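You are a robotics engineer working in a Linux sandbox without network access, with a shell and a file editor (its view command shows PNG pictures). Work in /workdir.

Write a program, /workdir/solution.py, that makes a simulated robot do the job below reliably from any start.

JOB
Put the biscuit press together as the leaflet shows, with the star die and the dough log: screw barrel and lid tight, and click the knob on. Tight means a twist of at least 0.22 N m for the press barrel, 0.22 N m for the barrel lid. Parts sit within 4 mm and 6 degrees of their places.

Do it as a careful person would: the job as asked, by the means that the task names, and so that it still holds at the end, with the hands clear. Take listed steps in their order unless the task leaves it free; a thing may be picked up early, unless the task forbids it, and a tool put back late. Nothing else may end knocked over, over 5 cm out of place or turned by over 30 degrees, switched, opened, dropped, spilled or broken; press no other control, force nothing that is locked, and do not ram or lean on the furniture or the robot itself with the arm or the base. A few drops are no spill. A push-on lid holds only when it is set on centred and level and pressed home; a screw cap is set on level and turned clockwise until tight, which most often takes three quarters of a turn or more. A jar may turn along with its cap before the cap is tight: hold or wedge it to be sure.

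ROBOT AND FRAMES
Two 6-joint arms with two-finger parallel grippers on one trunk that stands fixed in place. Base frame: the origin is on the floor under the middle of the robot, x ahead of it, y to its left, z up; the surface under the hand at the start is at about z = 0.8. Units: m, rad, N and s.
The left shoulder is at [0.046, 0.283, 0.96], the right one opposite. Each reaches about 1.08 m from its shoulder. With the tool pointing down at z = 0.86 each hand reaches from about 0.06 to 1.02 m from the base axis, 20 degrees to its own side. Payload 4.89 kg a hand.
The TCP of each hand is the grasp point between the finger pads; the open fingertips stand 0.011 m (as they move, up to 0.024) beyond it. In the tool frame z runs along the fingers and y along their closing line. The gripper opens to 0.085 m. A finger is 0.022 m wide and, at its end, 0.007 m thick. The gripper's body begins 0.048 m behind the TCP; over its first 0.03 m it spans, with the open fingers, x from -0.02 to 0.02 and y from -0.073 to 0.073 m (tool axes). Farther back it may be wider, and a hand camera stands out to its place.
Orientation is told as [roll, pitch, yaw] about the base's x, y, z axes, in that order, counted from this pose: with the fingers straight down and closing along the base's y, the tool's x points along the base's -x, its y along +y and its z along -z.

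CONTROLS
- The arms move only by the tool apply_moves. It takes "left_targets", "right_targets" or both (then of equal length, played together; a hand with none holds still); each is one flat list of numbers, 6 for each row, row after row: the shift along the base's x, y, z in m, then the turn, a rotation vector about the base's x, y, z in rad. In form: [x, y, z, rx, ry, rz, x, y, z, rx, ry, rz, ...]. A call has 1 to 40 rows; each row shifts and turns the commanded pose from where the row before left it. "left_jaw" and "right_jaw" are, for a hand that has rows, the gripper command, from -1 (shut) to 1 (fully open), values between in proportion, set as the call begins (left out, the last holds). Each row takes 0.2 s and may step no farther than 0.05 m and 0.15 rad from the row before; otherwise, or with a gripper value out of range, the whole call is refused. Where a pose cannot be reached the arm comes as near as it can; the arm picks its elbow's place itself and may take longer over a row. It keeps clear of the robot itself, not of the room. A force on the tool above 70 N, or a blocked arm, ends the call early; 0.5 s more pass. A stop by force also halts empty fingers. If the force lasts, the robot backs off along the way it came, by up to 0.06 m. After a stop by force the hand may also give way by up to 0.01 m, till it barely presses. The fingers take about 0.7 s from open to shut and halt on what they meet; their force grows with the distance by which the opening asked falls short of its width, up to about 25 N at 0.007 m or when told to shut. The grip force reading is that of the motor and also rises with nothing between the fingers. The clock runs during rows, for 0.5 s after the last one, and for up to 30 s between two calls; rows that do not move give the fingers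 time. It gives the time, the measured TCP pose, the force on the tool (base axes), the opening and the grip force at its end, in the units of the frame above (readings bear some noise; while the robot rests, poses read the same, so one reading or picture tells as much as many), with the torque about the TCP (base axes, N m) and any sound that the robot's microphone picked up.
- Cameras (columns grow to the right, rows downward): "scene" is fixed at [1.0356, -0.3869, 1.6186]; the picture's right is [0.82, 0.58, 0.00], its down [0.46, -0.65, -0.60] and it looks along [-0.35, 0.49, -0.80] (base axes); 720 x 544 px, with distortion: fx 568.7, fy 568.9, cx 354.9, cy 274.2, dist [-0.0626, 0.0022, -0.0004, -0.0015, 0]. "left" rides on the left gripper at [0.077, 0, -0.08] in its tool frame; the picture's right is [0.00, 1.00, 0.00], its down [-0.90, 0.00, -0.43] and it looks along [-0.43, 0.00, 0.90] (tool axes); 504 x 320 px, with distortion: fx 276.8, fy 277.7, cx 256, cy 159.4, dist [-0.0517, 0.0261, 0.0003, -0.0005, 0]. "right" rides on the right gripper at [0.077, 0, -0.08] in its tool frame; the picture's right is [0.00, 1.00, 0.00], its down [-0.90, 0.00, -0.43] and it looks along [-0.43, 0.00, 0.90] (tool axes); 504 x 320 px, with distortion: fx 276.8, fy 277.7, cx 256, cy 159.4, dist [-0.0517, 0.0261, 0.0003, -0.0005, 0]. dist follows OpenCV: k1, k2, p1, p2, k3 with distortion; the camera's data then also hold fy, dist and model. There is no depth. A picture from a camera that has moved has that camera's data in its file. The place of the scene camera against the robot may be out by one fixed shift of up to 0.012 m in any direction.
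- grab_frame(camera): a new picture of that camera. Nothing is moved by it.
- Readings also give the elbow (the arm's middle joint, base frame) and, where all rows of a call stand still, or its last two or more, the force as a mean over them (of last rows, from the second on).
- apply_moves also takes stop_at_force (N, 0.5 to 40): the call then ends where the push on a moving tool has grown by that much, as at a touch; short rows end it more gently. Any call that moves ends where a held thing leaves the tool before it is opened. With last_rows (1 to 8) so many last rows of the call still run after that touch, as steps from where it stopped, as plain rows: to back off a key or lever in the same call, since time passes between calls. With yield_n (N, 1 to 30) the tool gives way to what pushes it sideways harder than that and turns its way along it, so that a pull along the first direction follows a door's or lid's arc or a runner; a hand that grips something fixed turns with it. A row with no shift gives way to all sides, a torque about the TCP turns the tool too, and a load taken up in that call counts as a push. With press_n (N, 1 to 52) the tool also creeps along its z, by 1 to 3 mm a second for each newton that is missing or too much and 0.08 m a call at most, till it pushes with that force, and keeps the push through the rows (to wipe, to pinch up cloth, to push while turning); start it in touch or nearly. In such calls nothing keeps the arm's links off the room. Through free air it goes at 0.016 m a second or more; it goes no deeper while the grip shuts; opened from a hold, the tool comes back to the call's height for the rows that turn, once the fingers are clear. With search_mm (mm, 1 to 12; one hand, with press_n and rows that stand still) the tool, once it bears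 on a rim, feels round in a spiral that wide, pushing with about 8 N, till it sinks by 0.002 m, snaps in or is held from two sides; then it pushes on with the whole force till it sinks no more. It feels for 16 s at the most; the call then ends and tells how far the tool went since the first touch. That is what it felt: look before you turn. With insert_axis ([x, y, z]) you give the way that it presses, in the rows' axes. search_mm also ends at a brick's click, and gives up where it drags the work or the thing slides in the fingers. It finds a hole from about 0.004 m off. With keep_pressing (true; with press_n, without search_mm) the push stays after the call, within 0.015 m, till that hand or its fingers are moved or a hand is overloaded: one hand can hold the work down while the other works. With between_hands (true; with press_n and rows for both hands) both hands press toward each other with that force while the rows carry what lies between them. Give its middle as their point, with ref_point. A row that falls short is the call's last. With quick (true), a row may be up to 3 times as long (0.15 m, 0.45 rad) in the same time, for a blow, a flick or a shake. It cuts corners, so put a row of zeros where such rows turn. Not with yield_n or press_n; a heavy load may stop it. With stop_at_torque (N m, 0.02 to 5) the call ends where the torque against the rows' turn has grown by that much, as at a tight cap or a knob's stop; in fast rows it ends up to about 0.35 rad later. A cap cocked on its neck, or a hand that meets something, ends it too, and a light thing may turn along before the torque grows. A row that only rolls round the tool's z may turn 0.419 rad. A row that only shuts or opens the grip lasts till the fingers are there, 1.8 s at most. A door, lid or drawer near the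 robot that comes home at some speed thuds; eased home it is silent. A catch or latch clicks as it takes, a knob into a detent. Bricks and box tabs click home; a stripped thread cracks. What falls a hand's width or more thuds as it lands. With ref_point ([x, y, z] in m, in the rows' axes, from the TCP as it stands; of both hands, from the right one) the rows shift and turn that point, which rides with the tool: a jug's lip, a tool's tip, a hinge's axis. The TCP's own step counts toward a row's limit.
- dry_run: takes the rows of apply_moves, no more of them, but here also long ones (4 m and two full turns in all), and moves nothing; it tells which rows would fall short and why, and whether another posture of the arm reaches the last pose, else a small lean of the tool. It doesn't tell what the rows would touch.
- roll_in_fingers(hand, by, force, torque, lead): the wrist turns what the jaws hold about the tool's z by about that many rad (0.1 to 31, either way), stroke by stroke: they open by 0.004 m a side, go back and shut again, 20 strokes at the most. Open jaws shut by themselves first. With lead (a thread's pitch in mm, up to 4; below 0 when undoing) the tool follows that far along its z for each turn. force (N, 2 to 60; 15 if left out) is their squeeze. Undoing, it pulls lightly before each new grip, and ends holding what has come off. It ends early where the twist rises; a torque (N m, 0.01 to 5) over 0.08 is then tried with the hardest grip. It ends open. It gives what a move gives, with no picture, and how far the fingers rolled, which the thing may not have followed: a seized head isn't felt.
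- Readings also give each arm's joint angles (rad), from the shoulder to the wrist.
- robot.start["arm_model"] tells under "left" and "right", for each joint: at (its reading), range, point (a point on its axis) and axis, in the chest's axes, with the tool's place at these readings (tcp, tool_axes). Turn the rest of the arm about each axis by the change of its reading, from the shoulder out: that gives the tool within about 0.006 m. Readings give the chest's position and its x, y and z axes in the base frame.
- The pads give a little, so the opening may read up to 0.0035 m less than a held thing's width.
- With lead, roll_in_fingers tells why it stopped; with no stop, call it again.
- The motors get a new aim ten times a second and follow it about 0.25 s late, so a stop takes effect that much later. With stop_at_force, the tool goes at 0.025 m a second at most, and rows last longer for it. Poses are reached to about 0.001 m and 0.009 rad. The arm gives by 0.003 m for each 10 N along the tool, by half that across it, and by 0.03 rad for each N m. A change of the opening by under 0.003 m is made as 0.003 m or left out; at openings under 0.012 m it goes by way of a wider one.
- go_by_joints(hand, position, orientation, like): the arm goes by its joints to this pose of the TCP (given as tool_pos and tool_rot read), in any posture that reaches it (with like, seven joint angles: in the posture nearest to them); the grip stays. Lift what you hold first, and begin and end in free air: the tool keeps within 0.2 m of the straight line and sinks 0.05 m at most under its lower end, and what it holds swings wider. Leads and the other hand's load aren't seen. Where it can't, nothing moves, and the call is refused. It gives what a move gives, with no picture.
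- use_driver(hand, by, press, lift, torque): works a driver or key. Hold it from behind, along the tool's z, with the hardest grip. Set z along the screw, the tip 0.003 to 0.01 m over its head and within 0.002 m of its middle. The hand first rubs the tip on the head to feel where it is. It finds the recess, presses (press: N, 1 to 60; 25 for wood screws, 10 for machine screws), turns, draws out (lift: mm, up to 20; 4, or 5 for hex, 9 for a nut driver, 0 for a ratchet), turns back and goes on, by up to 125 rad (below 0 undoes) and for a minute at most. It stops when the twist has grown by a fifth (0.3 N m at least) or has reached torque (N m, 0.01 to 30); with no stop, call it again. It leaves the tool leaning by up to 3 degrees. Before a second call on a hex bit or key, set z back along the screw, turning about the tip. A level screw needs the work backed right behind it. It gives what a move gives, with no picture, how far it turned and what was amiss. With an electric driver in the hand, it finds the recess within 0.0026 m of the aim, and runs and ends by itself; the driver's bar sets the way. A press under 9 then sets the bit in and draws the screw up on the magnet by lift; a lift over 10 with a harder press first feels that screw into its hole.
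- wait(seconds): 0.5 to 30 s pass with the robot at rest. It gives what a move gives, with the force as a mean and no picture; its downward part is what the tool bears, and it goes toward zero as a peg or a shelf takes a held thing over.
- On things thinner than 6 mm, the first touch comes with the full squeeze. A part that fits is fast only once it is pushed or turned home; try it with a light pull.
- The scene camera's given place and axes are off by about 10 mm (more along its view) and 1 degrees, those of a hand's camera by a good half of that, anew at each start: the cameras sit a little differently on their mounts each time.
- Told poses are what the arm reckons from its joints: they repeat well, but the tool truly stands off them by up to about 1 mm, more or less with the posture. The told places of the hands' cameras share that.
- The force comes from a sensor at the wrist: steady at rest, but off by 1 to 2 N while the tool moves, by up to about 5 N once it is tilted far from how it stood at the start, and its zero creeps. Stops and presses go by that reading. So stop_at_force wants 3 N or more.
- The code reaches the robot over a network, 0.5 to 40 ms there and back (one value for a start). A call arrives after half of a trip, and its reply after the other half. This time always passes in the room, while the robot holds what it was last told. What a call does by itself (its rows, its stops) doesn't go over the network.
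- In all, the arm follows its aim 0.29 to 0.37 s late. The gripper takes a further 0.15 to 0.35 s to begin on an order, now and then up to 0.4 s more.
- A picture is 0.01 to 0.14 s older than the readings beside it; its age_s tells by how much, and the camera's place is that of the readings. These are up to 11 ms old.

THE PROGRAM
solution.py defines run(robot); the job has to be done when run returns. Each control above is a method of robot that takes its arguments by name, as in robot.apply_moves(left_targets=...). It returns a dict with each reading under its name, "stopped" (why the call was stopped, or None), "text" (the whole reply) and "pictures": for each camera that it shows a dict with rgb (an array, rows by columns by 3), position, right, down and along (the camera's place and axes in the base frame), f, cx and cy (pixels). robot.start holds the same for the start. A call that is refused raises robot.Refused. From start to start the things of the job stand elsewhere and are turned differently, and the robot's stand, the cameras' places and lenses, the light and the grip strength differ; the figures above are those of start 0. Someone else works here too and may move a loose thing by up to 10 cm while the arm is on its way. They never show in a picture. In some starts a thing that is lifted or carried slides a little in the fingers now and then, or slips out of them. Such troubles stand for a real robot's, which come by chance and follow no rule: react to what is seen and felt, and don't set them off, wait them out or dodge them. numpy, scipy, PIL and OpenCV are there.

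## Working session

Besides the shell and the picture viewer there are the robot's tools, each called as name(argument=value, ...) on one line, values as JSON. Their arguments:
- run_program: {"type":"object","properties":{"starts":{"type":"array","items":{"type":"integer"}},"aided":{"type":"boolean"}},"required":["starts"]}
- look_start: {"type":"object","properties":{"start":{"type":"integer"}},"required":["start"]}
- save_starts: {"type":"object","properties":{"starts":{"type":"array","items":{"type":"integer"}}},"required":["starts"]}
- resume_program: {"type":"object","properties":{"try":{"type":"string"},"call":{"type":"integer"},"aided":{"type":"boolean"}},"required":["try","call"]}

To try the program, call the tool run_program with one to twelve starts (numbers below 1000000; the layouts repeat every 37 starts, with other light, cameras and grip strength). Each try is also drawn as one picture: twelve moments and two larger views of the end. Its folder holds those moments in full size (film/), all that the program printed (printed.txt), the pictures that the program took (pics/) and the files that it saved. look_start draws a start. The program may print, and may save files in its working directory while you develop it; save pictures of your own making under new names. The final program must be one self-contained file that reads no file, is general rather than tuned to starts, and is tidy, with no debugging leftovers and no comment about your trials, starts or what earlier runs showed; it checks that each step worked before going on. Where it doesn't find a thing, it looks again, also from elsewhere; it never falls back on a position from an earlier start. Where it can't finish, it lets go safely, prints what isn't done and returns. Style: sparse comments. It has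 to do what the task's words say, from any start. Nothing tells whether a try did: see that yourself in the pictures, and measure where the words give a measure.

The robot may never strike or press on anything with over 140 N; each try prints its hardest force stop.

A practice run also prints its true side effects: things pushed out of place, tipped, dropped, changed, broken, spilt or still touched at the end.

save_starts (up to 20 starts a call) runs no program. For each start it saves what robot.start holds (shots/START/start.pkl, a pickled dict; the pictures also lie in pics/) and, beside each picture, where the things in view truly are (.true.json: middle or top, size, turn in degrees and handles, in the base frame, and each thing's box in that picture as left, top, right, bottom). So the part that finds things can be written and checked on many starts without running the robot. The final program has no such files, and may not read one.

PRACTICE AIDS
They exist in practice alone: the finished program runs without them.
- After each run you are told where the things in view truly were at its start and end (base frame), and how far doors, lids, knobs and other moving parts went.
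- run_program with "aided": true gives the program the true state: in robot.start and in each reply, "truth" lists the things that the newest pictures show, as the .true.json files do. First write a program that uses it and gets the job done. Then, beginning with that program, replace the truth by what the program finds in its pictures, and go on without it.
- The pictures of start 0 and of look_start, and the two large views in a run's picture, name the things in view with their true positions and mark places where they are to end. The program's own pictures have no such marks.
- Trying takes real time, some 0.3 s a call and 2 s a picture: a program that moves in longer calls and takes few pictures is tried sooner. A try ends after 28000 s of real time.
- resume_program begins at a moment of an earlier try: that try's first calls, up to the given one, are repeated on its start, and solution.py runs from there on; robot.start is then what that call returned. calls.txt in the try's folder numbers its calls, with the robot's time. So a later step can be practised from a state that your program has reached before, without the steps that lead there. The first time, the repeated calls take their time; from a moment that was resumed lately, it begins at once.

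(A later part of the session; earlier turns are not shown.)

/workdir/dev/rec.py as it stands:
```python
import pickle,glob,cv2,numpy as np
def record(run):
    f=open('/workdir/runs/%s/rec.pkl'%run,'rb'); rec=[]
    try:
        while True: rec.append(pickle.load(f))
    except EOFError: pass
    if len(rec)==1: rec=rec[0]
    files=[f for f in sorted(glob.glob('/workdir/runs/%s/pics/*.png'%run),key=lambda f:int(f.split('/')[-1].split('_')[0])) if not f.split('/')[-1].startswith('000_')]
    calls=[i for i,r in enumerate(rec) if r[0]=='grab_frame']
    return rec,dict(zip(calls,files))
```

```bash
cd /workdir; cat src/45_find.py; cat src/40_fit.py
```

```text
# ---------------------------------------------------------------- finding things

CELL = 0.005
GRID = np.array([[(x, y, TABLE) for y in np.arange(-0.65, 0.7, CELL)] for x in np.arange(0.25, 1.15, CELL)])
BOARD_TOP = TABLE + SHAPES["board"].height
TWO_ENDED = ("die", "flower die", "ribbon die", "log", "collar")
LOOSE_THINGS = ("flower die", "die", "collar", "lid", "knob", "ribbon die", "piston", "barrel", "log")
WAISTS = {"knob": 0.0203, "lid": 0.0082}  # turned over about this height, these parts keep much the same outline
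FOUND = 0.2


def colour_plans(views, colour, heights, known=()):
    """How much of a colour the views show at each place of some level planes, leaving out what is known."""
    points = GRID[:, :, None] + (np.array(heights)[:, None] - TABLE) * Z
    total, count = np.zeros((2,) + points.shape[:3])
    for view in views:
        pixels = view.project(points)
        seen = view.sample(view.past(known), pixels)
        total += seen * view.tint(colour, pixels)
        count += seen
    return total / (count + 0.5) * (count >= min(3, len(views)))


def blobs(views, name, known, raised):
    """Places where the views agree on a blob of the thing's colour and size, best first."""
    shape = SHAPES[name]
    size = shape.radius / CELL
    heights = BOARD_TOP + raised + np.array({"stand": [0.012], "barrel": [0.025, 0.045]}.get(name, [0.0, 0.012, 0.024]))
    plans = ndimage.gaussian_filter(colour_plans(views, shape.colour, heights, known), (size / 2, size / 2, 0))
    response = plans - ndimage.grey_opening(plans, (int(3 * size) | 1, int(3 * size) | 1, 1))
    best = response.max(-1)
    peaks = np.nonzero((best == ndimage.maximum_filter(best, int(2 * size) | 1)) & (best > 0.15))
    places = GRID[peaks] + Z * (heights[response.argmax(-1)[peaks], None] - TABLE)
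    return places[np.argsort(-best[peaks])]


def floor_under(room, name, point):
    """The height of the first surface that the named thing would meet on its way down from the point."""
    heights = np.arange(TABLE, max(point[2], BOARD_TOP) + 0.004, 0.2 * MM)
    line = point * (1, 1, 0) + heights[:, None] * Z
    inside = np.any([thing.distance(line) < 0.1 * MM for thing in room.things.values() if thing.name != name], 0)
    return heights[inside].max(initial=TABLE)


def nearest_views(views, point, count):
    showing = [view for view in views if view.sees(point[None])[0]]
    return sorted(showing, key=lambda view: np.linalg.norm(view.eye - point) / view.focal[0])[:count]


def guesses(room, name, place):
    """Ways in which the thing may be standing or lying at a place."""
    shape, floor = SHAPES[name], floor_under(room, name, place)
    if name == "stand":
        return [frame(spin(Z * yaw), (*place[:2], floor)) for yaw in np.arange(6) * np.pi / 6]
    ends = [Z] if name in TWO_ENDED or name == "piston" else [Z, -Z]
    sides = heading(np.arange(4 if name in TWO_ENDED else 8) * np.pi / 4)
    leaning = unit(heading(np.arange(6) * np.pi / 3) + 2 * Z) if name == "piston" else []
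    lead = 0.006 if name == "piston" else shape.middle[2]
    return [along(axis, np.r_[place[:2], floor + (lead if axis[2] else shape.radius)] - axis * lead)
            for axis in [*ends, *sides, *leaning]]


def settle(room, thing, views):
    """Refines a pose, and sets the thing exactly level where it seems to stand on a level surface."""
    others = room.things.values()
    fit(thing, views, FINE, LOOSE, others)
    if thing.name in TWO_ENDED and thing.axis[2] < 0:
        thing.pose = along(-thing.axis, thing.foot + thing.axis * thing.shape.height)
    thing.score = agreement(thing, views, others)
    if abs(thing.axis[2]) > np.cos(0.2):
        up = Z * np.sign(thing.axis[2])
        floor = floor_under(room, thing.name, np.r_[thing.middle[:2], thing.middle[2] - thing.shape.middle[2] + 0.003])
        foot = np.r_[thing.middle[:2], floor + thing.shape.height * (up[2] < 0)]
        level = Thing(thing.name, frame(turn_between(thing.axis, up) @ thing.pose[:3, :3], foot))
        level.score = agreement(fit(level, views, FINE[1:], FLAT, others), views, others)
        alike = abs(thing.axis[2]) > np.cos(0.1) and abs(level.middle[2] - thing.middle[2]) < 0.004
        if alike or level.score > 0.88 * thing.score:
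            level.score = max(level.score, thing.score)
            return level
    return thing


def turned_over(thing):
    return Thing(thing.name, along(-thing.axis, thing.foot + 2 * WAISTS[thing.name] * thing.axis))


def settle_either_way(room, thing, views):
    thing = settle(room, thing, views)
    if thing.name not in WAISTS:
        return thing
    ways = thing, settle(room, turned_over(thing), views)
    return max(ways, key=lambda way: max(evidence(way, views, room.things.values()), 0) * resting(room, way))


def identify(room, name, place, views, hint=None):
    """The best fit of the named thing near a place."""
    views = nearest_views(views, place, 5)
    slack = FLAT if name == "stand" else LOOSE
    tries = [fit(Thing(name, pose), views[:4], ROUGH + FINE[:1], slack) for pose in guesses(room, name, place)]
    if hint is not None:
        tries.append(fit(Thing(name, hint), views, FINE[:2], slack, room.things.values()))
    tries.sort(key=lambda thing: -agreement(thing, views[:4]))
    tries = [settle_either_way(room, thing, views) for thing in tries[:3]]
    sides = np.array([view.eye - place for view in views]).reshape(-1, 3)
    spread = angle(sides[:, None], sides).max(initial=0)
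    for thing in tries:
        thing.score *= resting(room, thing) * min(1, spread / 0.8)
    return max(tries, key=lambda thing: thing.score)


def gap_under(room, thing):
    points = carry(thing.pose, np.r_[thing.shape.corners, thing.shape.samples[::3, 0]])
    others = [other for other in room.things.values() if other.name != thing.name]
    return min(points[:, 2].min() - TABLE, *(other.distance(points).min() for other in others))


def resting(room, thing):
    """1 where the thing touches what bears it, less where it would hover or be sunk in."""
    return float(np.exp(-(max(abs(gap_under(room, thing)) - 0.003, 0) / 0.005) ** 2))


def search(room, name, views):
    """Looks for the named thing anywhere in the views: between the known things first, then also on top of them."""
    known = [thing for thing in room.things.values() if thing.name not in (name, "board")]
    alike = [thing for thing in known if thing.name == "leaflet" or thing.shape.colour == SHAPES[name].colour]
    best = Thing(name, np.eye(4))
    for masked, raised in ((known, 0), (alike, 0.012), (alike, 0.075), (alike, 0.15))[:4 if name in room.lost else 2]:
        for place in blobs(views, name, masked, raised)[:2 if name == "stand" else 5]:
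            thing = identify(room, name, place, views)
            if any(old.name == name and np.linalg.norm(old.middle - thing.middle) < 0.015 for old in room.mistaken):
                thing.score *= 0.6
            best = max(best, thing, key=lambda each: each.score)
        if best.score > 1.3 * FOUND or name not in STEPS:
            break
    return best


def find_board(views):
    plan = colour_plans(views, "blue", [BOARD_TOP])[..., 0] > 0.35
    labels, _ = ndimage.label(ndimage.binary_opening(plan, iterations=2))
    cells = labels == 1 + np.argmax(np.bincount(labels.ravel(), minlength=2)[1:])
    if cells.sum() * CELL ** 2 < 0.04:
        return None
    centre, size, yaw = cv2.minAreaRect(np.float32(GRID[cells][:, :2]))
    yaw = np.radians((yaw + 90 * (size[0] > size[1]) + 90) % 180 - 90)
    return Thing("board", frame(spin(Z * yaw), (*centre, TABLE)))


def find_leaflet(room, views):
    """The leaflet stands between the robot and the board."""
    board = room.things["board"]
    return best_of([fit(Thing("leaflet", board.pose @ frame(pos=(x, y, 0))), views, ROUGH + FINE, FLAT)
                    for x, y in product((-0.15, -0.18, -0.21, -0.25), (-0.05, 0, 0.05))], views)


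class Clutter:
    """Whatever else stands on the table: the space that no view has shown to be empty."""
    LEVELS = np.arange(0.0175, 0.13, CELL)
    TALLEST = {"brown": 0.0, "blue": 0.012, "tan": 0.05}

    def __init__(self):
        self.voxels = np.float32(GRID[:, :, None] + self.LEVELS[:, None] * Z)
        self.empty = np.zeros(self.voxels.shape[:3], bool)

    def carve(self, views, things):
        for view in views:
            headroom = np.zeros(view.open.shape, np.float32)
            for colour, height in self.TALLEST.items():
                headroom[(view.colours[colour] > 180) & (view.open > 0)] = 1 - height
            headroom = cv2.erode(headroom, np.ones((3, 3), np.uint8))
            for k, level in enumerate(self.LEVELS):
                self.empty[:, :, k] |= view.sample(headroom, view.project(self.voxels[:, :, k])) > 1 - level
        for thing in things:
            if thing.name != "board":
                near = np.linalg.norm((GRID - thing.middle)[..., :2], axis=-1) < thing.shape.reach + 0.02
                self.empty[near] |= np.logical_or.accumulate(thing.distance(self.voxels[near]) < 0.011, -1)
        solid = np.logical_and.accumulate(~self.empty, -1)
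        solid = ndimage.binary_opening(solid, np.ones((2, 2, 1), bool))
        inside, outside = ndimage.distance_transform_edt(solid), ndimage.distance_transform_edt(~solid)
        self.table = np.float32(np.where(solid, 0.5 - inside, outside - 0.5) * CELL)

    def distance(self, points):
        index = np.moveaxis((points - self.voxels[0, 0, 0]) / CELL, -1, 0)
        above = np.maximum(points[..., 2] - self.voxels[0, 0, -1, 2], 0)
        beside = ndimage.map_coordinates(self.table, index, order=1, mode="nearest")
        return np.where(above > 0, np.hypot(np.maximum(beside, 0), above), beside)


# ---------------------------------------------------------------- fitting shapes to pictures

LOOSE = np.array([0.03, 0.03, 0.02, 0.6, 0.6, 0.6])
FLAT = np.array([0.03, 0.03, 1e-5, 1e-4, 1e-4, 0.6])
SIGHTED = np.array([0.003, 0.003, 1e-5, 1e-4, 1e-4, 0.02])
SEATED = np.array([0.003, 0.003, 0.004, 0.05, 0.05, 0.001])
HELD = np.array([0.005, 0.002, 0.005, 0.01, 0.15, 0.01])
SHAKEN = np.array([0.001, 0.001, 0.001, 0.002, 0.002, 0.002])
ROUGH, FINE = (28, 20, 14, 9, 6), (4, 3, 2, 2)


def robust_step(rows, offsets, weights, slack, drift):
    """Least squares that shrugs off wrong matches, with a spring toward where each unknown began."""
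    step = np.zeros(len(slack))
    for width in 0.75, 0.4, 0.25:
        weighted = rows.T * (4 * weights / (1 + ((offsets - rows @ step) / width) ** 2))
        step = np.linalg.solve(weighted @ rows + np.diag(slack ** -2.0), weighted @ offsets - drift / slack ** 2)
    return step


def fit(thing, views, reaches, slack=LOOSE, others=(), axes=np.eye(3), riders=()):
    """Moves the thing until its edges lie on those in the pictures; slack is its freedom along and about the axes."""
    drift = np.zeros(6)
    for reach in reaches:
        seen = filter(None, (view.edges(each, others, reach > FINE[0]) for view in views for each in (thing, *riders)))
        found = [(edges.points, *edges.pull(reach)) for edges in seen]
        if not found:
            break
        points, rates, offsets, weights = map(np.concatenate, zip(*found))
        middle = thing.middle
        step = robust_step(np.c_[rates @ axes, np.cross(points - middle, rates) @ axes], offsets, weights, slack, drift)
        drift += step
        for each in thing, *riders:
            each.pose = frame(spin(axes @ step[3:]), middle + axes @ step[:3]) @ shifted(each.pose, -middle)
    return thing


def evidence(thing, views, others):
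    """How many edge samples the pictures bear out, beyond chance."""
    seen = filter(None, (view.edges(thing, others) for view in views))
    return sum(np.sum(edges.sharpness() - 0.12) for edges in seen)


def agreement(thing, views, others=()):
    """From 0 to 1: how well the pictures bear out the thing's edges and colour where it is thought to be."""
    sharp, coloured = [], []
    for edges in filter(None, (view.edges(thing, others) for view in views)):
        sharp.append(edges.sharpness())
        inside, outside = edges.tint((-2.5, 2.5))[edges.outline].T
        coloured.append(inside * (1 - 0.7 * outside))
    if not sharp or len(np.concatenate(coloured)) < 15:
        return 0.0
    return float(np.concatenate(sharp).mean() * np.sqrt(np.concatenate(coloured).mean()))


def best_of(tries, views, others=()):
    for thing in tries:
        thing.score = agreement(thing, views, others)
    return max(tries, key=lambda thing: thing.score)


def register(view, anchors, others):
    """Corrects the place of one view's camera so that the anchors appear where they are held to be."""
    twins = [Thing(anchor.name, anchor.pose) for anchor in anchors]
    others = [thing for thing in others if thing not in anchors] + twins
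    fit(twins[0], [view], FINE + FINE, SHAKEN, others, riders=twins[1:])
    score = max(agreement(twin, [view], others) for twin in twins)
    view.told = anchors[0].pose @ inv(twins[0].pose) @ view.told
    return score


def calibrate(room, things, views, reaches):
    """Finds how the cameras sit on their mounts, along with the poses of things that stand flat."""
    cameras = list(room.mounts)
    slack = np.concatenate([[0.01] * 3 + [0.02] * 3] * len(cameras)
                           + [[0.0003] * 3 + [0.0005] * 3] * len(views) + [FLAT] * len(things))
    for reach in reaches:
        found = []
        for (v, view), (t, thing) in product(enumerate(views), enumerate(things)):
            edges = view.edges(thing, room.things.values(), reach > FINE[0])
            if edges:
                (rates, offsets, weights), points, rot = edges.pull(reach), edges.points, view.pose[:3, :3]
                rows = np.zeros((len(points), len(slack) // 6, 6))
                rows[:, cameras.index(view.camera)] = -np.c_[rates @ rot, np.cross(points - view.eye, rates) @ rot]
                rows[:, len(cameras) + v] = rows[:, cameras.index(view.camera)]
                rows[:, t - len(things)] = np.c_[rates, np.cross(points - thing.foot, rates)]
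                found.append((sparse.csr_array(rows.reshape(len(points), -1)), offsets, weights))
        if not found:
            return
        drift = np.zeros(len(slack))
        drift[:6 * len(cameras)] = np.ravel([difference(np.eye(4), room.mounts[camera]) for camera in cameras])
        rows, offsets, weights = zip(*found)
        steps = robust_step(sparse.vstack(rows), np.concatenate(offsets), np.concatenate(weights), slack, drift)
        steps = steps.reshape(-1, 6)
        for camera, step in zip(cameras, steps):
            room.mounts[camera] = room.mounts[camera] @ nudged(np.eye(4), step)
        for thing, step in zip(things, steps[-len(things):]):
            thing.pose = nudged(thing.pose, step)
```

```bash
cd /workdir; cat src/70_job.py
```

```text
# ---------------------------------------------------------------- the job

@dataclass
class Step:
    """How a part goes on. Heights are those of its foot above the stand's, in mm."""
    clear: float       # above this it is free of the press
    entry: float       # here it meets its seat, bore or rod
    release: float     # here it is let go
    sure: float        # below this it has surely gone in
    rest: float        # here it comes to rest
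    touch: bool = True

    @property
    def lift(self):
        return (self.clear - self.release) * MM + HOVER


STEPS = {
    "die": Step(75, 75, 72.5, 73.7, 72),
    "barrel": Step(84, 75, 68, 71.5, 68),
    "log": Step(150, 150, 122, 135, 84, touch=False),
    "piston": Step(150, 150, 135.5, 140, 134, touch=False),
    "lid": Step(209, 198, 145, 147.7, 145),
    "collar": Step(209, 209, 156, 170, 156),
    "knob": Step(209, 209, 199.5, 203, 198, touch=False),
}
HOVER = 0.014
DOUGH_SQUEEZE = 0.003
FEELERS = [radius * MM * heading(np.arange(count) * 2 * np.pi / count)
           for radius, count in ((0, 2), (0.8, 5), (0, 1), (1.8, 8))]
ROD = np.array([0.0007, 0.0007, 1e-4, 0.007, 0.007, 1e-4])


def on_press(room, height):
    return frame(pos=room.things["stand"].foot + Z * height * MM)


def set_stand(room, stand):
    room.things["stand"] = stand
    for name, height in room.assembled.items():
        room.things[name] = Thing(name, on_press(room, height))
    room.phantoms = [Thing(name, on_press(room, height))
                     for name in room.lost for height in (STEPS[name].entry, STEPS[name].rest)]


def look_over(room, offset, distance, count):
    board = room.things.get("board")
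    centre = board.middle if board else np.array([0.7, 0, TABLE])
    views = []
    for arm in room.arms:
        views += arm.look_around(centre + np.multiply(offset, (1, -arm.linkage.sign, 1)), distance, count)
        arm.park()
    return views


def find_bearings(room):
    """From high up: finds the board and the leaflet, and calibrates the cameras on the board."""
    views = [View(room, "scene")]
    for offset in (-0.03, 0.1, 0), (0.05, 0.25, 0), (-0.1, 0.0, 0):
        board = find_board(views)
        room.things = {"board": board} if board else {}
        views += look_over(room, offset, 0.43, 2)
        board = find_board(views) or board
        if board:
            room.things = {"board": board}
            calibrate(room, [board], views, ROUGH + FINE)
            room.things["leaflet"] = find_leaflet(room, views)
            if min(agreement(board, views), room.things["leaflet"].score) > 0.3:
                return views
    raise Trouble("the board and the leaflet are not to be seen")


def survey(room):
    """Forgets where everything is and finds it anew."""
    room.unknown_below, room.clutter = TABLE + TALLEST_THING, None
    views = find_bearings(room)
    stand = search(room, "stand", views)
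    if stand.score > 0.7 * FOUND:
        set_stand(room, stand)
    if "stand" in room.things or not room.assembled:
        room.unknown_below = TABLE + Clutter.LEVELS[-1]
    wanted = [name for name in ("stand", *LOOSE_THINGS) if name not in room.assembled]
    for offset in (0.02, 0.15, 0), (0.12, 0.27, 0), (-0.08, 0.05, 0):
        views += look_over(room, offset, 0.3, 3)
        calibrate(room, [room.things["board"]], views, FINE)
        for name in wanted:
            thing = search(room, name, views)
            if thing.score > FOUND:
                room.things[name] = thing
                if name == "stand":
                    calibrate(room, [room.things["board"], thing], views, FINE[1:])
                    set_stand(room, thing)
        wanted = [name for name in wanted if name not in room.things and name in ("stand", *STEPS)]
        if not wanted:
            break
    if "stand" not in room.things:
        raise Trouble("the stand is not to be seen")
    room.unknown_below, room.clutter = TABLE, Clutter()
    room.clutter.carve(views, room.things.values())
    for arm in room.arms:
        views += arm.look_around(room.things["stand"].middle, 0.16, 4)
        arm.park()
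    flat = [thing for name, thing in room.things.items()
            if thing.level and thing.axis[2] > 0 and name not in ("leaflet", *room.assembled)]
    calibrate(room, flat, views, FINE + FINE[1:])
    set_stand(room, room.things["stand"])


def nearer_arm(room, point):
    arm = min(room.arms, key=lambda each: np.linalg.norm(each.linkage.base - point))
    arm.other.park()
    return arm


def locate(room, name):
    """A close look at a loose part, which follows it if it has been moved."""
    for _ in range(3):
        before = room.things.get(name)
        if before is None:
            break
        arm = nearer_arm(room, before.middle)
        views = arm.look_around(before.middle, 0.17, 3)
        thing = identify(room, name, before.middle, views, before.pose)
        if thing.score > 1.3 * FOUND and np.linalg.norm(thing.middle - before.middle) < 0.03:
            if not thing.level:
                thing.pose = shifted(thing.pose, -Z * np.clip(gap_under(room, thing), -0.003, 0.003))
            room.things[name] = thing
            room.clutter.carve(views, room.things.values())
            return thing
        room.mistaken.append(before)
        thing = search(room, name, arm.look_around(before.middle, 0.28, 3))
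        if thing.score < FOUND:
            break
        room.things[name] = thing
    raise Trouble(f"the {name} is not to be seen")


def sight(arm, hover, target, gap):
    """Two views of the target with the hand turned as it will work: from straight above, and from the hover pose."""
    aside = (target - carry(hover, CAMERA_AT[None])[0]) * (1, 1, 0)
    aside *= min(1, 0.075 / np.linalg.norm(aside))
    views = []
    for offset in aside + Z * 0.005, aside / 2 + Z * 0.01, Z * 0.03 - aside / 2:
        pose = shifted(hover, offset)
        if arm.clearance_at(pose, gap) > 0.008 and arm.travel(pose, gap, [MARGIN]):
            views.append(arm.look())
            break
    if not arm.travel(hover, gap):
        raise Trouble(f"the {arm.name} arm finds no way")
    return views + [arm.look()]


def approach(arm, goal, tolerance=0.6 * MM, up=None):
    """Comes down to a pose, and on the last millimetres takes out what the joints' friction leaves of the error."""
    up = upward(goal) if up is None else up
    stopped = arm.slide(shifted(goal, up * 0.003), 0.01, stop_at_force=6)["stopped"]
    for _ in range(5):
        miss = difference(arm.pose, goal)
        miss[:3] -= up * (miss[:3] @ up)
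        if stopped or np.linalg.norm(miss[:3]) < tolerance:
            break
        stopped = arm.slide(shifted(nudged(arm.pose, 0.6 * miss), -up * 0.6 * MM), stop_at_force=6)["stopped"]
    return not stopped and not sink(arm, (arm.pose - goal)[:3, 3] @ up, 0.002, 6, up)


def sink(arm, depth, step=MM, force=3, up=Z):
    """Goes straight down; tells whether it met something."""
    return bool(arm.slide(shifted(arm.pose, -up * depth), step, stop_at_force=force)["stopped"])


def seen_width(arm, log):
    """The log's width along the fingers' closing line."""
    edges, closing = arm.look().edges(log, arm.room.things.values()), arm.pose[:3, 1]
    if not edges:
        raise Trouble("the log is not to be seen between the fingers")
    offsets, weights = edges.search(8)
    bulges, side = offsets / np.abs(edges.rates @ closing), (edges.points - log.middle) @ closing
    flanks = [bulges[edges.outline & (sign * side > 0.018) & (weights > 0.3)] for sign in (-1, 1)]
    return GRIPS["log"].width + np.clip(sum(np.median(flank) for flank in flanks if len(flank)), -0.005, 0.5 * MM)


def shut_on_dough(arm, log):
    """One short stroke to just under the log's width, anew if the jaws stall, or overrun and leave it narrower."""
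    start, opening = arm.pose, arm.gap
    for _ in range(8):
        gap = seen_width(arm, log) - DOUGH_SQUEEZE
        arm.set_jaws(gap + 0.005)
        replies = [arm.follow([shifted(start, Z * 0.5 * MM)], gap), arm.room.call("wait", seconds=1)]
        if all(not reply["stopped"] and -0.0035 < reply[f"{arm.name}_finger_gap"] - gap < 0.0008 for reply in replies):
            return
        arm.follow([start] * 2, opening)
    raise Trouble("the fingers get no light hold on the log")


def pick(room, thing, plan):
    arm, name, others = plan.arm, thing.name, room.things.values()
    arm.other.park()
    lift, before = plan.lift, thing.middle
    views = sight(arm, shifted(plan.tool, lift), before, plan.opening)
    slack = SIGHTED if thing.level else np.maximum(SIGHTED, (0, 0, 0, 0.02, 0.02, 0))
    fit(thing, views, FINE, slack, others)
    if agreement(thing, views[-1:], others) < 0.4 * thing.score:
        raise Moved(f"the {name} is no longer where it was")
    tool = shifted(plan.tool, thing.middle - before)
    arm.slide(shifted(tool, lift * 0.7))
    if not approach(arm, tool, up=unit(lift)):
        raise Trouble(f"the fingers met something beside the {name}")
    views.append(arm.look())
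    fit(thing, views, FINE, slack, others)
    if agreement(thing, views[-1:], others) < 0.3 * thing.score:
        arm.slide(shifted(tool, lift))
        raise Moved(f"the {name} is not between the fingers")
    if name == "log":
        shut_on_dough(arm, thing)
    elif abs(arm.set_jaws(0)[f"{arm.name}_finger_gap"] - GRIPS[name].width) > 0.004:
        arm.set_jaws(plan.opening)
        raise Trouble(f"the fingers missed the {name}")
    arm.load = Thing(name, plan.hold)
    del room.things[name]
    arm.slide(shifted(tool, lift), 0.01)
    arm.check_load()


def watch(arm, anchors=()):
    """Measures how the held part lies in the fingers, with the other hand's camera looking on from the side."""
    room, held = arm.room, arm.carried
    views = [arm.look()]
    views += arm.other.look_around(held.middle - Z * 0.008, 0.15, 2, views, (15, 30, 45))
    views[0] = arm.look()
    arm.other.park()
    arm.check_load()
    others, slack = room.things.values(), HELD * (1, 0.1 if held.name == "log" else 1, 1, 1, 1, 1)
    if anchors and max(register(view, anchors, [*others, held]) for view in views) < FOUND:
        raise Trouble("the press is no longer where it was")
    slides = [(0, FINE), (4, FINE), *((mm, ROUGH[3:]) for mm in range(-8, min(33, int(held.shape.height / MM)), 8))]
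    tries = [(Thing(held.name, shifted(held.pose, -Z * mm * MM)), reaches + FINE) for mm, reaches in slides]
    tries = [fit(guess, views, reaches, slack, others, arm.pose[:3, :3]) for guess, reaches in tries]
    best = best_of(tries, views, others)
    arm.load.score = best.score
    if best.score > 0.6 * FOUND:
        arm.load.pose = inv(arm.pose) @ best.pose
    return views


def aim(arm, foot, axis=Z):
    """The tool pose, turned as little as may be, that gives the held part this foot and axis."""
    rot = turn_between(arm.carried.axis, axis) @ arm.pose[:3, :3]
    return frame(rot, foot - rot @ arm.load.foot)


def let_go(room, arm, lift):
    thing = room.things[arm.load.name] = arm.carried
    arm.load = None
    arm.set_jaws(GRIPS[thing.name].width + 0.012)
    arm.slide(shifted(arm.pose, upward(arm.pose) * lift), 0.015)


def set_down(room, arm, goals):
    """Puts the held part on a free spot."""
    name = arm.load.name
    tool = set_down_pose(arm, name, arm.load.pose, goals, 1.45, 0.04)[1] if len(goals) else None
    if tool is None or not arm.travel(shifted(tool, Z * 0.025)):
        raise Trouble(f"there is no place to put the {name} down")
    goal = tool @ arm.load.pose
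    watch(arm)
    tool = aim(arm, goal[:3, 3], goal[:3, 2])
    arm.slide(shifted(tool, Z * 0.012))
    sink(arm, 0.014 if name == "log" else 0.02)
    let_go(room, arm, hover_height(arm.carried, arm.pose))


def draw_out(room, thing):
    """Slides a part that can't be gripped into the open, with shut fingertips resting on it."""
    for way in open_ways(room, thing)[:8]:
        line = thing.middle + unit(way) * thing.shape.radius * 0.6 + Z * np.arange(-0.03, 0.05, 0.5 * MM)[:, None]
        on_top = line[thing.distance(line) < MM][-1:]
        for arm, point in product(room.arms, on_top):
            tools = touching(point, range(-60, 61, 10))
            _, tool = best_pose(arm, tools, 1.15, 0.02, (0, 0), [thing.name], GROUND, backward)
            if tool is None:
                continue
            if arm.clearance_at(shifted(tool, way), 0, [thing.name]) > MM and arm.travel(backed(tool, 0.02), 0):
                approach(arm, shifted(tool, Z * 0.002), up=backward(tool))
                if sink(arm, 0.008):
                    shares = np.clip(np.linspace(-0.5, 1, 18), 0, 1)
                    arm.follow([shifted(arm.pose, way * share) for share in shares], press_n=6, insert_axis=[0, 0, -1])
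                    thing.pose = shifted(thing.pose, way)
                arm.slide(shifted(backed(arm.pose, 0.02), Z * 0.01))
                return
    raise Trouble(f"neither hand can get at the {thing.name}")


def next_move(room, thing):
    """A plan to take the part to the press, or else to free spots. A part that is hemmed in may be brushed free."""
    step = STEPS[thing.name]
    for room.leeway in 0, 0.004, 0.008:
        plan = plan_move(room, thing, on_press(room, step.release)[None], 0.62, step.lift)
        spots = None
        for goals in upright_goals, lying_goals:
            if plan.cost > 9 and spots is None:
                poses = goals(room, thing.name)
                detour = plan_move(room, thing, poses, 1.42, 0.04) if len(poses) else Plan()
                if detour.cost < plan.cost - 1:
                    plan, spots = detour, poses
        if plan.arm:
            break
    room.leeway = 0.0
    return plan, spots


def fetch(room, name):
    """Gets the part into a hand that can put it on the press, standing it up or moving it first if need be."""
    for _ in range(6):
        thing = locate(room, name)
        for arm in room.arms:
            arm.park()
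        plan, spots = next_move(room, thing)
        if plan.arm is None:
            draw_out(room, thing)
            continue
        try:
            pick(room, thing, plan)
        except Moved:
            continue
        if spots is None:
            return plan.arm
        set_down(room, plan.arm, spots)
    raise Trouble(f"the {name} can't be taken the right way up")


def press_anchors(room):
    return [room.things[name] for name in ("lid", "barrel", "stand") if name in ("stand", *room.assembled)]


def find_mouth(room, arm, step):
    """Measures the held part against the press; gives the point over which it is to go down."""
    views = watch(arm, press_anchors(room))
    if arm.load.score < (0.6 if arm.load.name == "log" else 0.9) * FOUND:
        raise Trouble(f"the {arm.load.name} is not to be seen in the fingers")
    mouth = on_press(room, step.entry)[:3, 3]
    if "piston" in room.assembled:
        rod = Thing("piston", room.things["piston"].pose)
        fit(rod, views, FINE + FINE, ROD, [*room.things.values(), arm.carried])
        mouth[:2] = (rod.foot + rod.axis * rod.shape.height)[:2]
    return mouth


def draw_back(arm, height):
    """Lifts the held part off the press; where it hangs on to the press, sets it back and tells so."""
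    start = arm.pose
    arm.slide(shifted(start, Z * 0.002))
    caught = arm.slide(shifted(start, Z * height), 0.003, stop_at_force=6)["stopped"]
    if caught:
        arm.slide(start)
    return not caught


def insert(room, arm):
    """Lowers the held part into its place, feeling round for it if it catches."""
    name, step = arm.load.name, STEPS[arm.load.name]
    _, tool = set_down_pose(arm, name, arm.load.pose, on_press(room, step.release)[None], 0.9, step.lift)
    if tool is None or not any(arm.travel(shifted(tool, Z * (step.lift + spare))) for spare in (0.02, 0.01, 0)):
        raise Trouble(f"the {name} can't be brought over the press")

    def above(height):
        return (arm.carried.foot - room.things["stand"].foot)[2] - height * MM

    for feelers in FEELERS:
        for _ in range(3):
            mouth = find_mouth(room, arm, step)
            hover = aim(arm, mouth + Z * ((step.clear - step.entry) * MM + HOVER))
            miss = difference(arm.pose, hover)
            arm.slide(hover)
            if np.linalg.norm(miss[:3]) < 0.006 and np.linalg.norm(miss[3:]) < 0.05:
                break
        for feeler in feelers:
            if step.clear > step.entry:
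                approach(arm, aim(arm, mouth + feeler + Z * (step.clear - step.entry + 2) * MM))
            if approach(arm, aim(arm, mouth + feeler + Z * 0.002), 0.35 * MM) and not sink(arm, 0.006, 0.7 * MM):
                if step.entry - step.release > 10:
                    arm.slide(aim(arm, on_press(room, step.release + 5)[:3, 3]), 0.003, stop_at_force=4)
                sink(arm, above(step.release - 3 * step.touch))
            if name == "log":
                watch(arm, press_anchors(room))
            if above(step.sure) < 0 or not draw_back(arm, max(0.005, 0.006 - above(step.entry))):
                let_go(room, arm, step.lift)
                return
        arm.slide(hover, 0.01)
    raise Trouble(f"the {name} won't go in")
```

```bash
cd /workdir; cat src/60_grasp.py; cat dev/hooks.py; cat dev/run.py; cat dev/t18.py
```

```text
# ---------------------------------------------------------------- choosing grasps

@dataclass
class Grip:
    """Where a part may be pinched across its axis. Heights along the axis and depths in the fingers are in mm."""
    width: float
    band: tuple
    heights: tuple
    depths: tuple
    shifts: tuple = (0,)


GRIPS = {
    "die": Grip(0.046, (0, 12), (6,), (-1, 1, 2.8), (-6, -3, 0, 3, 6)),
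    "barrel": Grip(0.049, (27, 88), (50, 62, 74), (8, 16)),
    "log": Grip(0.039, (2, 48), (25, 33, 41), (6, 11)),
    "piston": Grip(0.010, (12, 74), (24, 34, 46, 58, 69), (2, 6, 12), (-4, 0, 4)),
    "lid": Grip(0.058, (0, 16), (8,), (0, 2.5, 5), (-6, -3, 0, 3, 6)),
    "collar": Grip(0.0235, (0, 16), (8,), (0, 2.5, 5), (-6, -3, 0, 3, 6)),
    "knob": Grip(0.038, (16, 24.7), (20,), (2, 5, 8), (-4, 0, 4)),
}
GROUND = ("board", "stand")
SPINS = frame(spin(np.radians(np.arange(0, 360, 15))[:, None] * Z))


@dataclass
class Plan:
    cost: float = np.inf
    arm: Arm = None
    tool: np.ndarray = None
    opening: float = 0.0
    hold: np.ndarray = None
    lift: np.ndarray = None


@cache
def holds(name):
    """Poses that the part may have in the hand, and what each costs."""
    grip, poses, costs = GRIPS[name], [], []
    tip, spheres = tip_reach(grip.width), hand_spheres(grip.width + 0.008)
    band = np.arange(*grip.band, 0.5)[:, None] * Z * MM
    for lean, height, depth, shift in product(np.radians(range(-170, 181, 10)), grip.heights, grip.depths, grip.shifts):
        rot = spin(Y * lean) @ TOOL_DOWN
        pose = frame(rot, (shift * MM, 0, tip - depth * MM) - rot[:, 2] * height * MM)
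        x, _, z = carry(pose, band).T
        contact = np.sum((np.abs(x) < 0.01) & (z < tip - MM) & (z > tip - 0.035)) / 2
        if contact >= 3.5 and (Thing(name, pose).distance(spheres[:, :3]) - spheres[:, 3]).min() > 0.003:
            poses.append(pose)
            costs.append(5 / contact + 0.03 * abs(shift) + 0.08 * (name == "log") * abs((height - 25) * np.sin(lean)))
    return np.array(poses), np.array(costs)


def tool_poses(poses, hold):
    """All the ways round in which the hand may hold a part that has one of these poses."""
    axes = np.reshape(poses, (-1, 4, 4))[:, :3, 2]
    level = unit(np.cross(Z, axes + X * 1e-6))
    parts = frame(np.stack([np.cross(level, axes), level, axes], -1), np.reshape(poses, (-1, 4, 4))[:, :3, 3])
    return (parts[:, None] @ SPINS).reshape(-1, 4, 4) @ inv(hold)


def awkwardness(tools, limit):
    tilt, slant = angle(tools[..., :3, 2], -Z), np.abs(tools[..., 2, 1])
    return np.where((tilt < limit) & (slant < 0.55), 2 * (tilt / limit) ** 2 + 3 * slant, np.inf)


def upward(tools):
    """The steepest way up that doesn't move the fingers along their closing line."""
    return unit(Z - tools[..., 2, 1, None] * tools[..., :3, 1])


def backward(tools):
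    return -tools[..., :3, 2]


def backed(tool, distance):
    return shifted(tool, backward(tool) * distance)


def best_pose(arm, tools, limit, lift, gaps, ignore, snug, way=upward, load=None):
    """The cheapest of these tool poses that can be come to from a lift along the way, and its cost."""
    costs = awkwardness(tools, limit)
    tools, costs = tools[costs < np.inf], costs[costs < np.inf]
    q = np.array([arm.linkage.solve(shifted(tools, way(tools) * lift * share)) for share in (0, 0.3, 0.65, 1, 1.2)])
    costs += 0.04 * np.abs(q[0, :, 5]) + 0.3 * np.maximum(0.7 - q[4, :, 2], 0) + np.maximum(0.5 - q[0, :, 4], 0)
    costs[~(np.abs(np.diff(q, axis=0)).max((0, 2)) < 0.5)] = np.inf
    best, order = (np.inf, None), np.argsort(costs)
    for first in range(0, len(order), 24):
        batch = order[first:first + 24]
        batch = batch[costs[batch] < best[0]]
        free = np.full(len(batch), FAR)
        for level, gap in [(0, gaps[0]), (0, gaps[1]), (1, gaps[1]), (2, gaps[1]), (3, gaps[1])]:
            if len(batch):
                free = np.minimum(free, arm.clearance(q[level, batch], gap, load if level else None, ignore, snug))
                free[arm.clearance(q[level, batch], gap, None, ignore) < 0.8 * MM] = 0
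                batch, free = batch[free > 0.0025], free[free > 0.0025]
        if len(batch):
            totals = costs[batch] + 0.012 / free
            best = min(best, (totals.min(), tools[batch[np.argmin(totals)]]), key=lambda pair: pair[0])
    return best


def hover_height(thing, tool):
    fingertips = carry(tool, np.array([(x, 0, tip_reach(0)) for x in (-0.011, 0.011)]))
    return max(carry(thing.pose, thing.shape.corners)[:, 2].max() - fingertips[:, 2].min(), 0.015) + 0.022


def set_down_pose(arm, name, hold, goals, limit, lift):
    width = GRIPS[name].width
    snug = [*GROUND, *arm.room.assembled]
    return best_pose(arm, tool_poses(goals, hold), limit, lift, (width, width + 0.012), [name], snug)


def plan_move(room, thing, goals, limit, lift):
    """The best way for one hand to pick the thing up and give it one of the goal poses, tilted by limit at most."""
    ends = [thing.pose]
    if thing.name in TWO_ENDED and thing.axis[2] < 0.4:
        ends.append(along(-thing.axis, thing.foot + thing.axis * thing.shape.height))
    poses, costs = holds(thing.name)
    picks = [tool_poses(ends, hold) for hold in poses]
    least = np.array([awkwardness(tool_poses(goals[:1], hold), limit).min() for hold in poses])
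    bounds = costs + least + [awkwardness(tools, 1.15).min() for tools in picks]
    best, width = Plan(), GRIPS[thing.name].width
    column = carry(thing.pose, thing.shape.corners) + Z * np.arange(0.02, 0.07, 0.004)[:, None, None]
    overhung = room.things["stand"].distance(column).min() < 0.001
    for index in np.argsort(bounds):
        for arm, play in product(room.arms, (0.016, 0.008)):
            extra = 0.008 / play
            if bounds[index] + extra + 0.6 >= best.cost:
                continue
            way, load = (backward, Thing(thing.name, poses[index])) if overhung else (upward, None)
            away = hover_height(thing, picks[index][np.argmin(awkwardness(picks[index], 1.15))]) + 0.03 * overhung
            gaps = width, width + play
            pick, tool = best_pose(arm, picks[index], 1.15, away, gaps, [thing.name], GROUND, way, load)
            if costs[index] + pick + least[index] + extra + 0.3 < best.cost:
                place, _ = set_down_pose(arm, thing.name, poses[index], goals, limit, lift)
                cost = costs[index] + pick + place + extra
                if cost < best.cost:
                    best = Plan(cost, arm, tool, width + play, poses[index], way(tool) * away)
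    return best


def touching(point, leans):
    """Tool poses that set the shut fingertips on the point."""
    tips = [frame(spin(Y * lean) @ TOOL_DOWN, (0.01 * np.sign(lean), 0, tip_reach(0))) for lean in np.radians(leans)]
    return np.concatenate([tool_poses(frame(pos=point), tip) for tip in tips])


def open_ways(room, thing):
    """Level shifts that the part is free to make, those that end farthest from other things first."""
    others = [other for other in room.things.values() if other.name not in (thing.name, "board")]

    def clearance(points):
        return np.min([room.clutter.distance(points) + 0.005, *(other.distance(points) for other in others)], 0)

    ways = heading(np.radians(np.arange(0, 360, 20))) * 0.03
    corners = carry(thing.pose, thing.shape.corners) + Z * 0.004
    free = np.min([clearance(corners + ways[:, None] * share).min(1) for share in (0.3, 0.6, 1)], 0)
    room_round = clearance(thing.middle + ways[:, None] + Z * np.array([[0.02], [0.035], [0.05]])).min(1)
    return [ways[i] for i in np.argsort(-room_round) if free[i] > 0]


def free_spots(room, name, margin, count=5):
    """Level places with room round them, near the press."""
    board, press = room.things["board"], room.things["stand"].foot
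    points = GRID[::3, ::3].reshape(-1, 3)
    points = points[(np.linalg.norm(points - press, axis=1) < 0.32) & (points[:, 0] < board.foot[0] + 0.2)]
    inset = -np.max(np.abs(carry(inv(board.pose), points)[:, :2]) - board.shape.high[:2], 1)
    points[inset > 0, 2] = BOARD_TOP
    room_round = np.min([room.clutter.distance(points + Z * 0.02)]
                        + [np.minimum(thing.distance(points + Z * 0.01), thing.distance(points + Z * 0.05))
                           for thing in room.things.values() if thing.name not in (name, "board")], 0)
    reach = np.min([np.linalg.norm((points - arm.linkage.base)[:, :2], axis=1) for arm in room.arms], 0)
    value = np.minimum(room_round, 0.085) - 0.5 * np.maximum(reach - 0.78, 0) - 0.04 * (inset < 0)
    value[(np.abs(inset) < margin + 0.008) | (room_round < margin + 0.012)] = -np.inf
    spots = []
    while len(spots) < count and value.max() > -np.inf:
        spots.append(points[np.argmax(value)])
        value[np.linalg.norm(points - spots[-1], axis=1) < 0.06] = -np.inf
    return spots


def upright_goals(room, name):
    return np.array([frame(pos=spot) for spot in free_spots(room, name, SHAPES[name].radius)])


def lying_goals(room, name):
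    """Poses on its side with the top end toward either arm, from which the part can be stood up."""
    shape, goals = SHAPES[name], []
    tilt = np.radians({"barrel": 97, "piston": 104, "knob": 64}.get(name, 90))
    for spot, side in product(free_spots(room, name, shape.reach), (-1, 1)):
        pose = along(heading(side * 1.9) * np.sin(tilt) + Z * np.cos(tilt), (0, 0, 0))
        corners = carry(pose, shape.corners)
        goals.append(shifted(pose, spot - np.r_[corners.mean(0)[:2], corners[:, 2].min()]))
    return np.array(goals)
import pickle as _pickle, sys as _sys, time as _time, os as _os, traceback as _tb
_NAMES={'biscuit press stand':'stand','star die':'die','flower die':'flower die','ribbon die':'ribbon die','press barrel':'barrel','chilled dough log':'log','press piston':'piston','barrel lid':'lid','stop collar':'collar','press knob':'knob','small blue board':'board','press leaflet':'leaflet'}
_S=dict(log=None,truth={},rec=[],depth=0,t=0,room=None)
def L(*a):
    if _S['log']: print('%6.1f'%_S['t'],' '*_S['depth'],*a,file=_S['log'])
def _r(v,k=1000,d=1): return str(np.round(np.asarray(v,float)*k,d).tolist()).replace(',','')
def _desc(t):
    if not isinstance(t,Thing): return repr(t)[:60]
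    s='%s mid%s tilt%.1f sc%.2f'%(t.name,_r(t.middle),np.degrees(angle(t.axis,Z)),t.score)
    u=_S['truth'].get(t.name)
    if u:
        c=carry(t.pose,t.shape.corners)
        s+=' ERR%s ttilt%s'%(_r(np.r_[t.middle[:2],c[:,2].max()]-np.r_[u['centre'][:2],(u.get('foot_top_z') or [0,0])[1]]),u.get('tilt'))
    return s
class _Robot:
    def __init__(s,robot): s.r=robot; s.start=robot.start; s.Refused=robot.Refused; s.note(robot.start,'start',{})
    def note(s,r,k,a):
        for t in r.get('truth') or []:
            if t['name'] in _NAMES: _S['truth'][_NAMES[t['name']]]=t
        _S['t']=r.get('time',_S['t'])
        q={x:y for x,y in r.items() if x!='pictures'}; q['pictures']={c:{x:y for x,y in p.items() if x!='rgb'} for c,p in (r.get('pictures') or {}).items()}
        m=_S['room']
        if m: q['state']=dict(things={n:(t.pose,t.score) for n,t in m.things.items()},mounts=dict(m.mounts),gains=dict(m.gains),assembled=dict(m.assembled),loads=[a_.load and (a_.load.name,a_.load.pose) for a_ in m.arms],truth=dict(_S['truth']),unknown=m.unknown_below)
        _S['rec'].append(k)
        if _S.get('file'): _pickle.dump((k,a,q),_S['file']); _S['file'].flush()
        if k in('apply_moves','roll_in_fingers'):
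            h=a.get('hand') or ('left' if 'left_targets' in a else 'right')
            extra=[l[:90] for l in r['text'].split('\n') if l and not l.startswith(('left_','right_','chest','time','left joints','right joints','picture','stops so far','hardest press'))]
            o={x:(round(y,3) if isinstance(y,float) else y) for x,y in a.items() if not x.endswith('targets') and x!='hand'}
            L('.%d'%(len(_S['rec'])-1),h[0],len(a.get(h+'_targets',[]))//6,o or '',_r(r[h+'_tool_pos']),'F',_r(r[h+'_ft_force'],1),'g',_r(r[h+'_finger_gap']),extra or '')
        elif k=='grab_frame': L('.%d'%(len(_S['rec'])-1),'pic',a['camera'])
        return r
    def __getattr__(s,k):
        f=getattr(s.r,k)
        return lambda **a: s.note(f(**a),k,a)
def _wrap(owner,name,pre=None,post=None):
    f=owner[name] if isinstance(owner,dict) else getattr(owner,name)
    def g(*a,**k):
        if pre: L('>',name,pre(*a,**k)); _S['depth']+=1
        c=_time.process_time()
        try: r=f(*a,**k)
        except Trouble as e:
            if pre: L('!',name,e)
            raise
        finally:
            if pre: _S['depth']-=1
        if post: L('<',name,post(r,*a,**k),'cpu%.1f'%(_time.process_time()-c))
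        return r
    if isinstance(owner,dict): owner[name]=g
    else: setattr(owner,name,g)
_G=globals()
_init=Room.__init__
def _ri(self,robot): _init(self,robot); _S['room']=self
Room.__init__=_ri
_tilt=lambda p:'%.0f'%np.degrees(angle(p[:3,2],-Z))
_wrap(_G,'survey',lambda room:'',lambda r,room:''.join('\n          '+_desc(t) for t in room.things.values())+' yaw%.1f'%np.degrees(np.arctan2(*room.things['stand'].pose[1::-1,0])))
_wrap(_G,'assemble',lambda room,n:n)
_wrap(_G,'locate',lambda room,n:n,lambda r,*a:_desc(r))
_wrap(_G,'plan_move',None,lambda p,*a:'none' if p.arm is None else 'cost%.2f %s tilt%s open%.0f lean%.0f hold%s'%(p.cost,p.arm.name,_tilt(p.tool),p.opening*1000,np.degrees(np.arctan2(p.hold[0,2],-p.hold[2,2])),_r(p.hold[:3,3])))
_wrap(_G,'pick',lambda room,t,p:t.name,lambda r,room,t,p:'')
_wrap(_G,'set_down',lambda *a:'')
_wrap(_G,'insert',lambda *a:'')
_wrap(_G,'let_go',lambda room,arm,l:_desc(arm.carried)+' rel%s'%_r(arm.carried.foot-room.things['stand'].foot))
_wrap(_G,'stands_on_press',lambda room,n,h:n,lambda r,room,n,h:'%s %s | %s yaw%.1f'%(r,_S.get('seat'),_desc(room.things['stand']),np.degrees(np.arctan2(*room.things['stand'].pose[1::-1,0]))))
_wrap(_G,'seen_width',None,lambda r,*a:_r(r))
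_wrap(_G,'draw_back',None,lambda r,*a:r)
_wrap(_G,'align',None,lambda r,*a:_r(r))
for _n in 'draw_out','screw','click','pinch_rod','press_knob': _wrap(_G,_n,lambda *a:'')
_wrap(_G,'find_mouth',None,lambda r,room,*a:_r(r[:2]-room.things['stand'].foot[:2])+' standERR'+_desc(room.things['stand']).split('ERR')[-1])
_wrap(_G,'watch',None,lambda r,arm,*v:'%d views '%len(r)+_desc(arm.carried)+' hold%s lean%.1f sc%.2f'%(_r(arm.load.foot),np.degrees(np.arctan2(arm.load.axis[0],-arm.load.axis[2])),arm.load.score))
_agree=agreement
def agreement(thing,views,others=()):
    a=_agree(thing,views,others); who=_sys._getframe(1)
    while who.f_code.co_name.startswith(('<','best_of')): who=who.f_back
    if who.f_code.co_name in('pick','align','stands_on_press'): L('  =',who.f_code.co_name,_desc(thing),'agree%.2f'%a, 'rel'+_r(thing.foot-_S['room'].things['stand'].foot+thing.axis*thing.shape.middle[2]-Z*thing.shape.middle[2]) if who.f_code.co_name[0]=='s' else '')
    return a
_run=run
def run(robot):
    _S['log']=open(getattr(robot,'_logname',None) or 'log.txt','w',buffering=1)
    if 'arm_model' not in robot.start:
        robot.start['arm_model']=_pickle.load(open('/workdir/shots/%s/start.pkl'%(int(_os.getcwd().split('start')[-1].split('_')[0])%37),'rb'))['arm_model']
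    _S['file']=open('rec.pkl','wb')
    try: _run(_Robot(robot))
    except Exception: L(_tb.format_exc()); raise
    finally:
        L('cpu',_time.process_time())
        import resource; L('maxrss',resource.getrusage(0).ru_maxrss//1000)
"""R=Run('018_start2'); room=R.room(call); v=R.view(room,call)"""
from data import *
from rec import record
class Run:
    def __init__(s,name): s.rec,s.files=record(name); s.rb=Fake(); s.rb.start=s.rec[0][2]
    def reading(s,i): return s.rec[i][2] if 'left_tool_rot' in s.rec[i][2] else s.reading(i-1)
    def room(s,i):
        room=Room(s.rb); room.reading=s.reading(i); st=s.rec[i][2].get('state')
        if st:
            room.things={n:Thing(n,*p) for n,p in st['things'].items()}; room.mounts=dict(st['mounts']); room.gains=dict(st['gains']); room.assembled=dict(st['assembled']); room.truth=st['truth']; room.unknown_below=st['unknown']
            for a,l in zip(room.arms,st['loads']): a.load=l and Thing(*l)
        return room
    def view(s,room,i):
        keep=room.reading; room.reading=s.reading(i); r=s.rec[i][2]; cam=s.rec[i][1]['camera']
        s.rb.pic=dict(r['pictures'][cam],rgb=cv2.imread(s.files[i])[...,::-1]); v=View(room,cam); v.rgb=undist(s.rb.pic); v.call=i; room.reading=keep
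        return v
    def cluttered(s,i):
        """room at call i with the clutter carved from the first survey's views and the last three"""
        room=s.room(i); pics=[k for k in sorted(s.files) if k<=i]
        n=next((j for j,k in enumerate(pics) if s.rec[k][2]['state']['unknown']<.801),len(pics))
        room.clutter=Clutter(); first=s.room(pics[min(n,len(pics)-1)]).things
        room.clutter.carve([s.view(room,k) for k in pics[:n]],first.values())
        room.clutter.carve([s.view(room,k) for k in pics[-3:]],room.things.values())
        return room
from run import *
import os,sys
for name in 'knob','lid':
  out=[]
  for d in sorted(glob.glob('/workdir/runs/%s_*'%sys.argv[1])):
    R=Run(os.path.basename(d)); lines=open(d+'/log.txt').read().split('\n')
    pics=lambda k,n:[int(l.split()[1][1:]) for l in lines[k:] if ' pic ' in l and l.split()[2]=='pic'][:n]
    s=d[19:].replace('start','')
    for k in [i for i,l in enumerate(lines) if '< locate '+name in l]:
        cs=[int(l.split()[1][1:]) for l in lines[:k] if ' pic ' in l and l.split()[2]=='pic'][-3:]; room=R.room(cs[-1]); vs=[R.view(room,c) for c in cs]; o=room.things.values()
        t=settle(room,Thing(name,R.room(cs[-1]+1).things[name].pose),vs); u=settle(room,turned_over(t),vs)
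        s+=' t%.0f %.0f*%.1f/%.0f*%.1f'%(np.degrees(angle(t.axis,Z)),evidence(t,vs,o),resting(room,t),evidence(u,vs,o),resting(room,u))
    for k in [i for i,l in enumerate(lines) if '> stands_on_press '+name in l][:1 if '53' not in s[:3] else 2][-1:]:
        cs=pics(k,3); room=R.room(cs[-1]); vs=[R.view(room,c) for c in cs]; o=room.things.values()
        for v in vs: register(v,press_anchors(room),o)
        t=fit(Thing(name,on_press(room,STEPS[name].rest)),vs,FINE+FINE,SEATED,o); u=fit(turned_over(t),vs,FINE+FINE,SEATED,o)
        s+=' P%.0f/%.0f'%(evidence(t,vs,o),evidence(u,vs,o))
    out.append(s)
  print(name,' | '.join(out))
```

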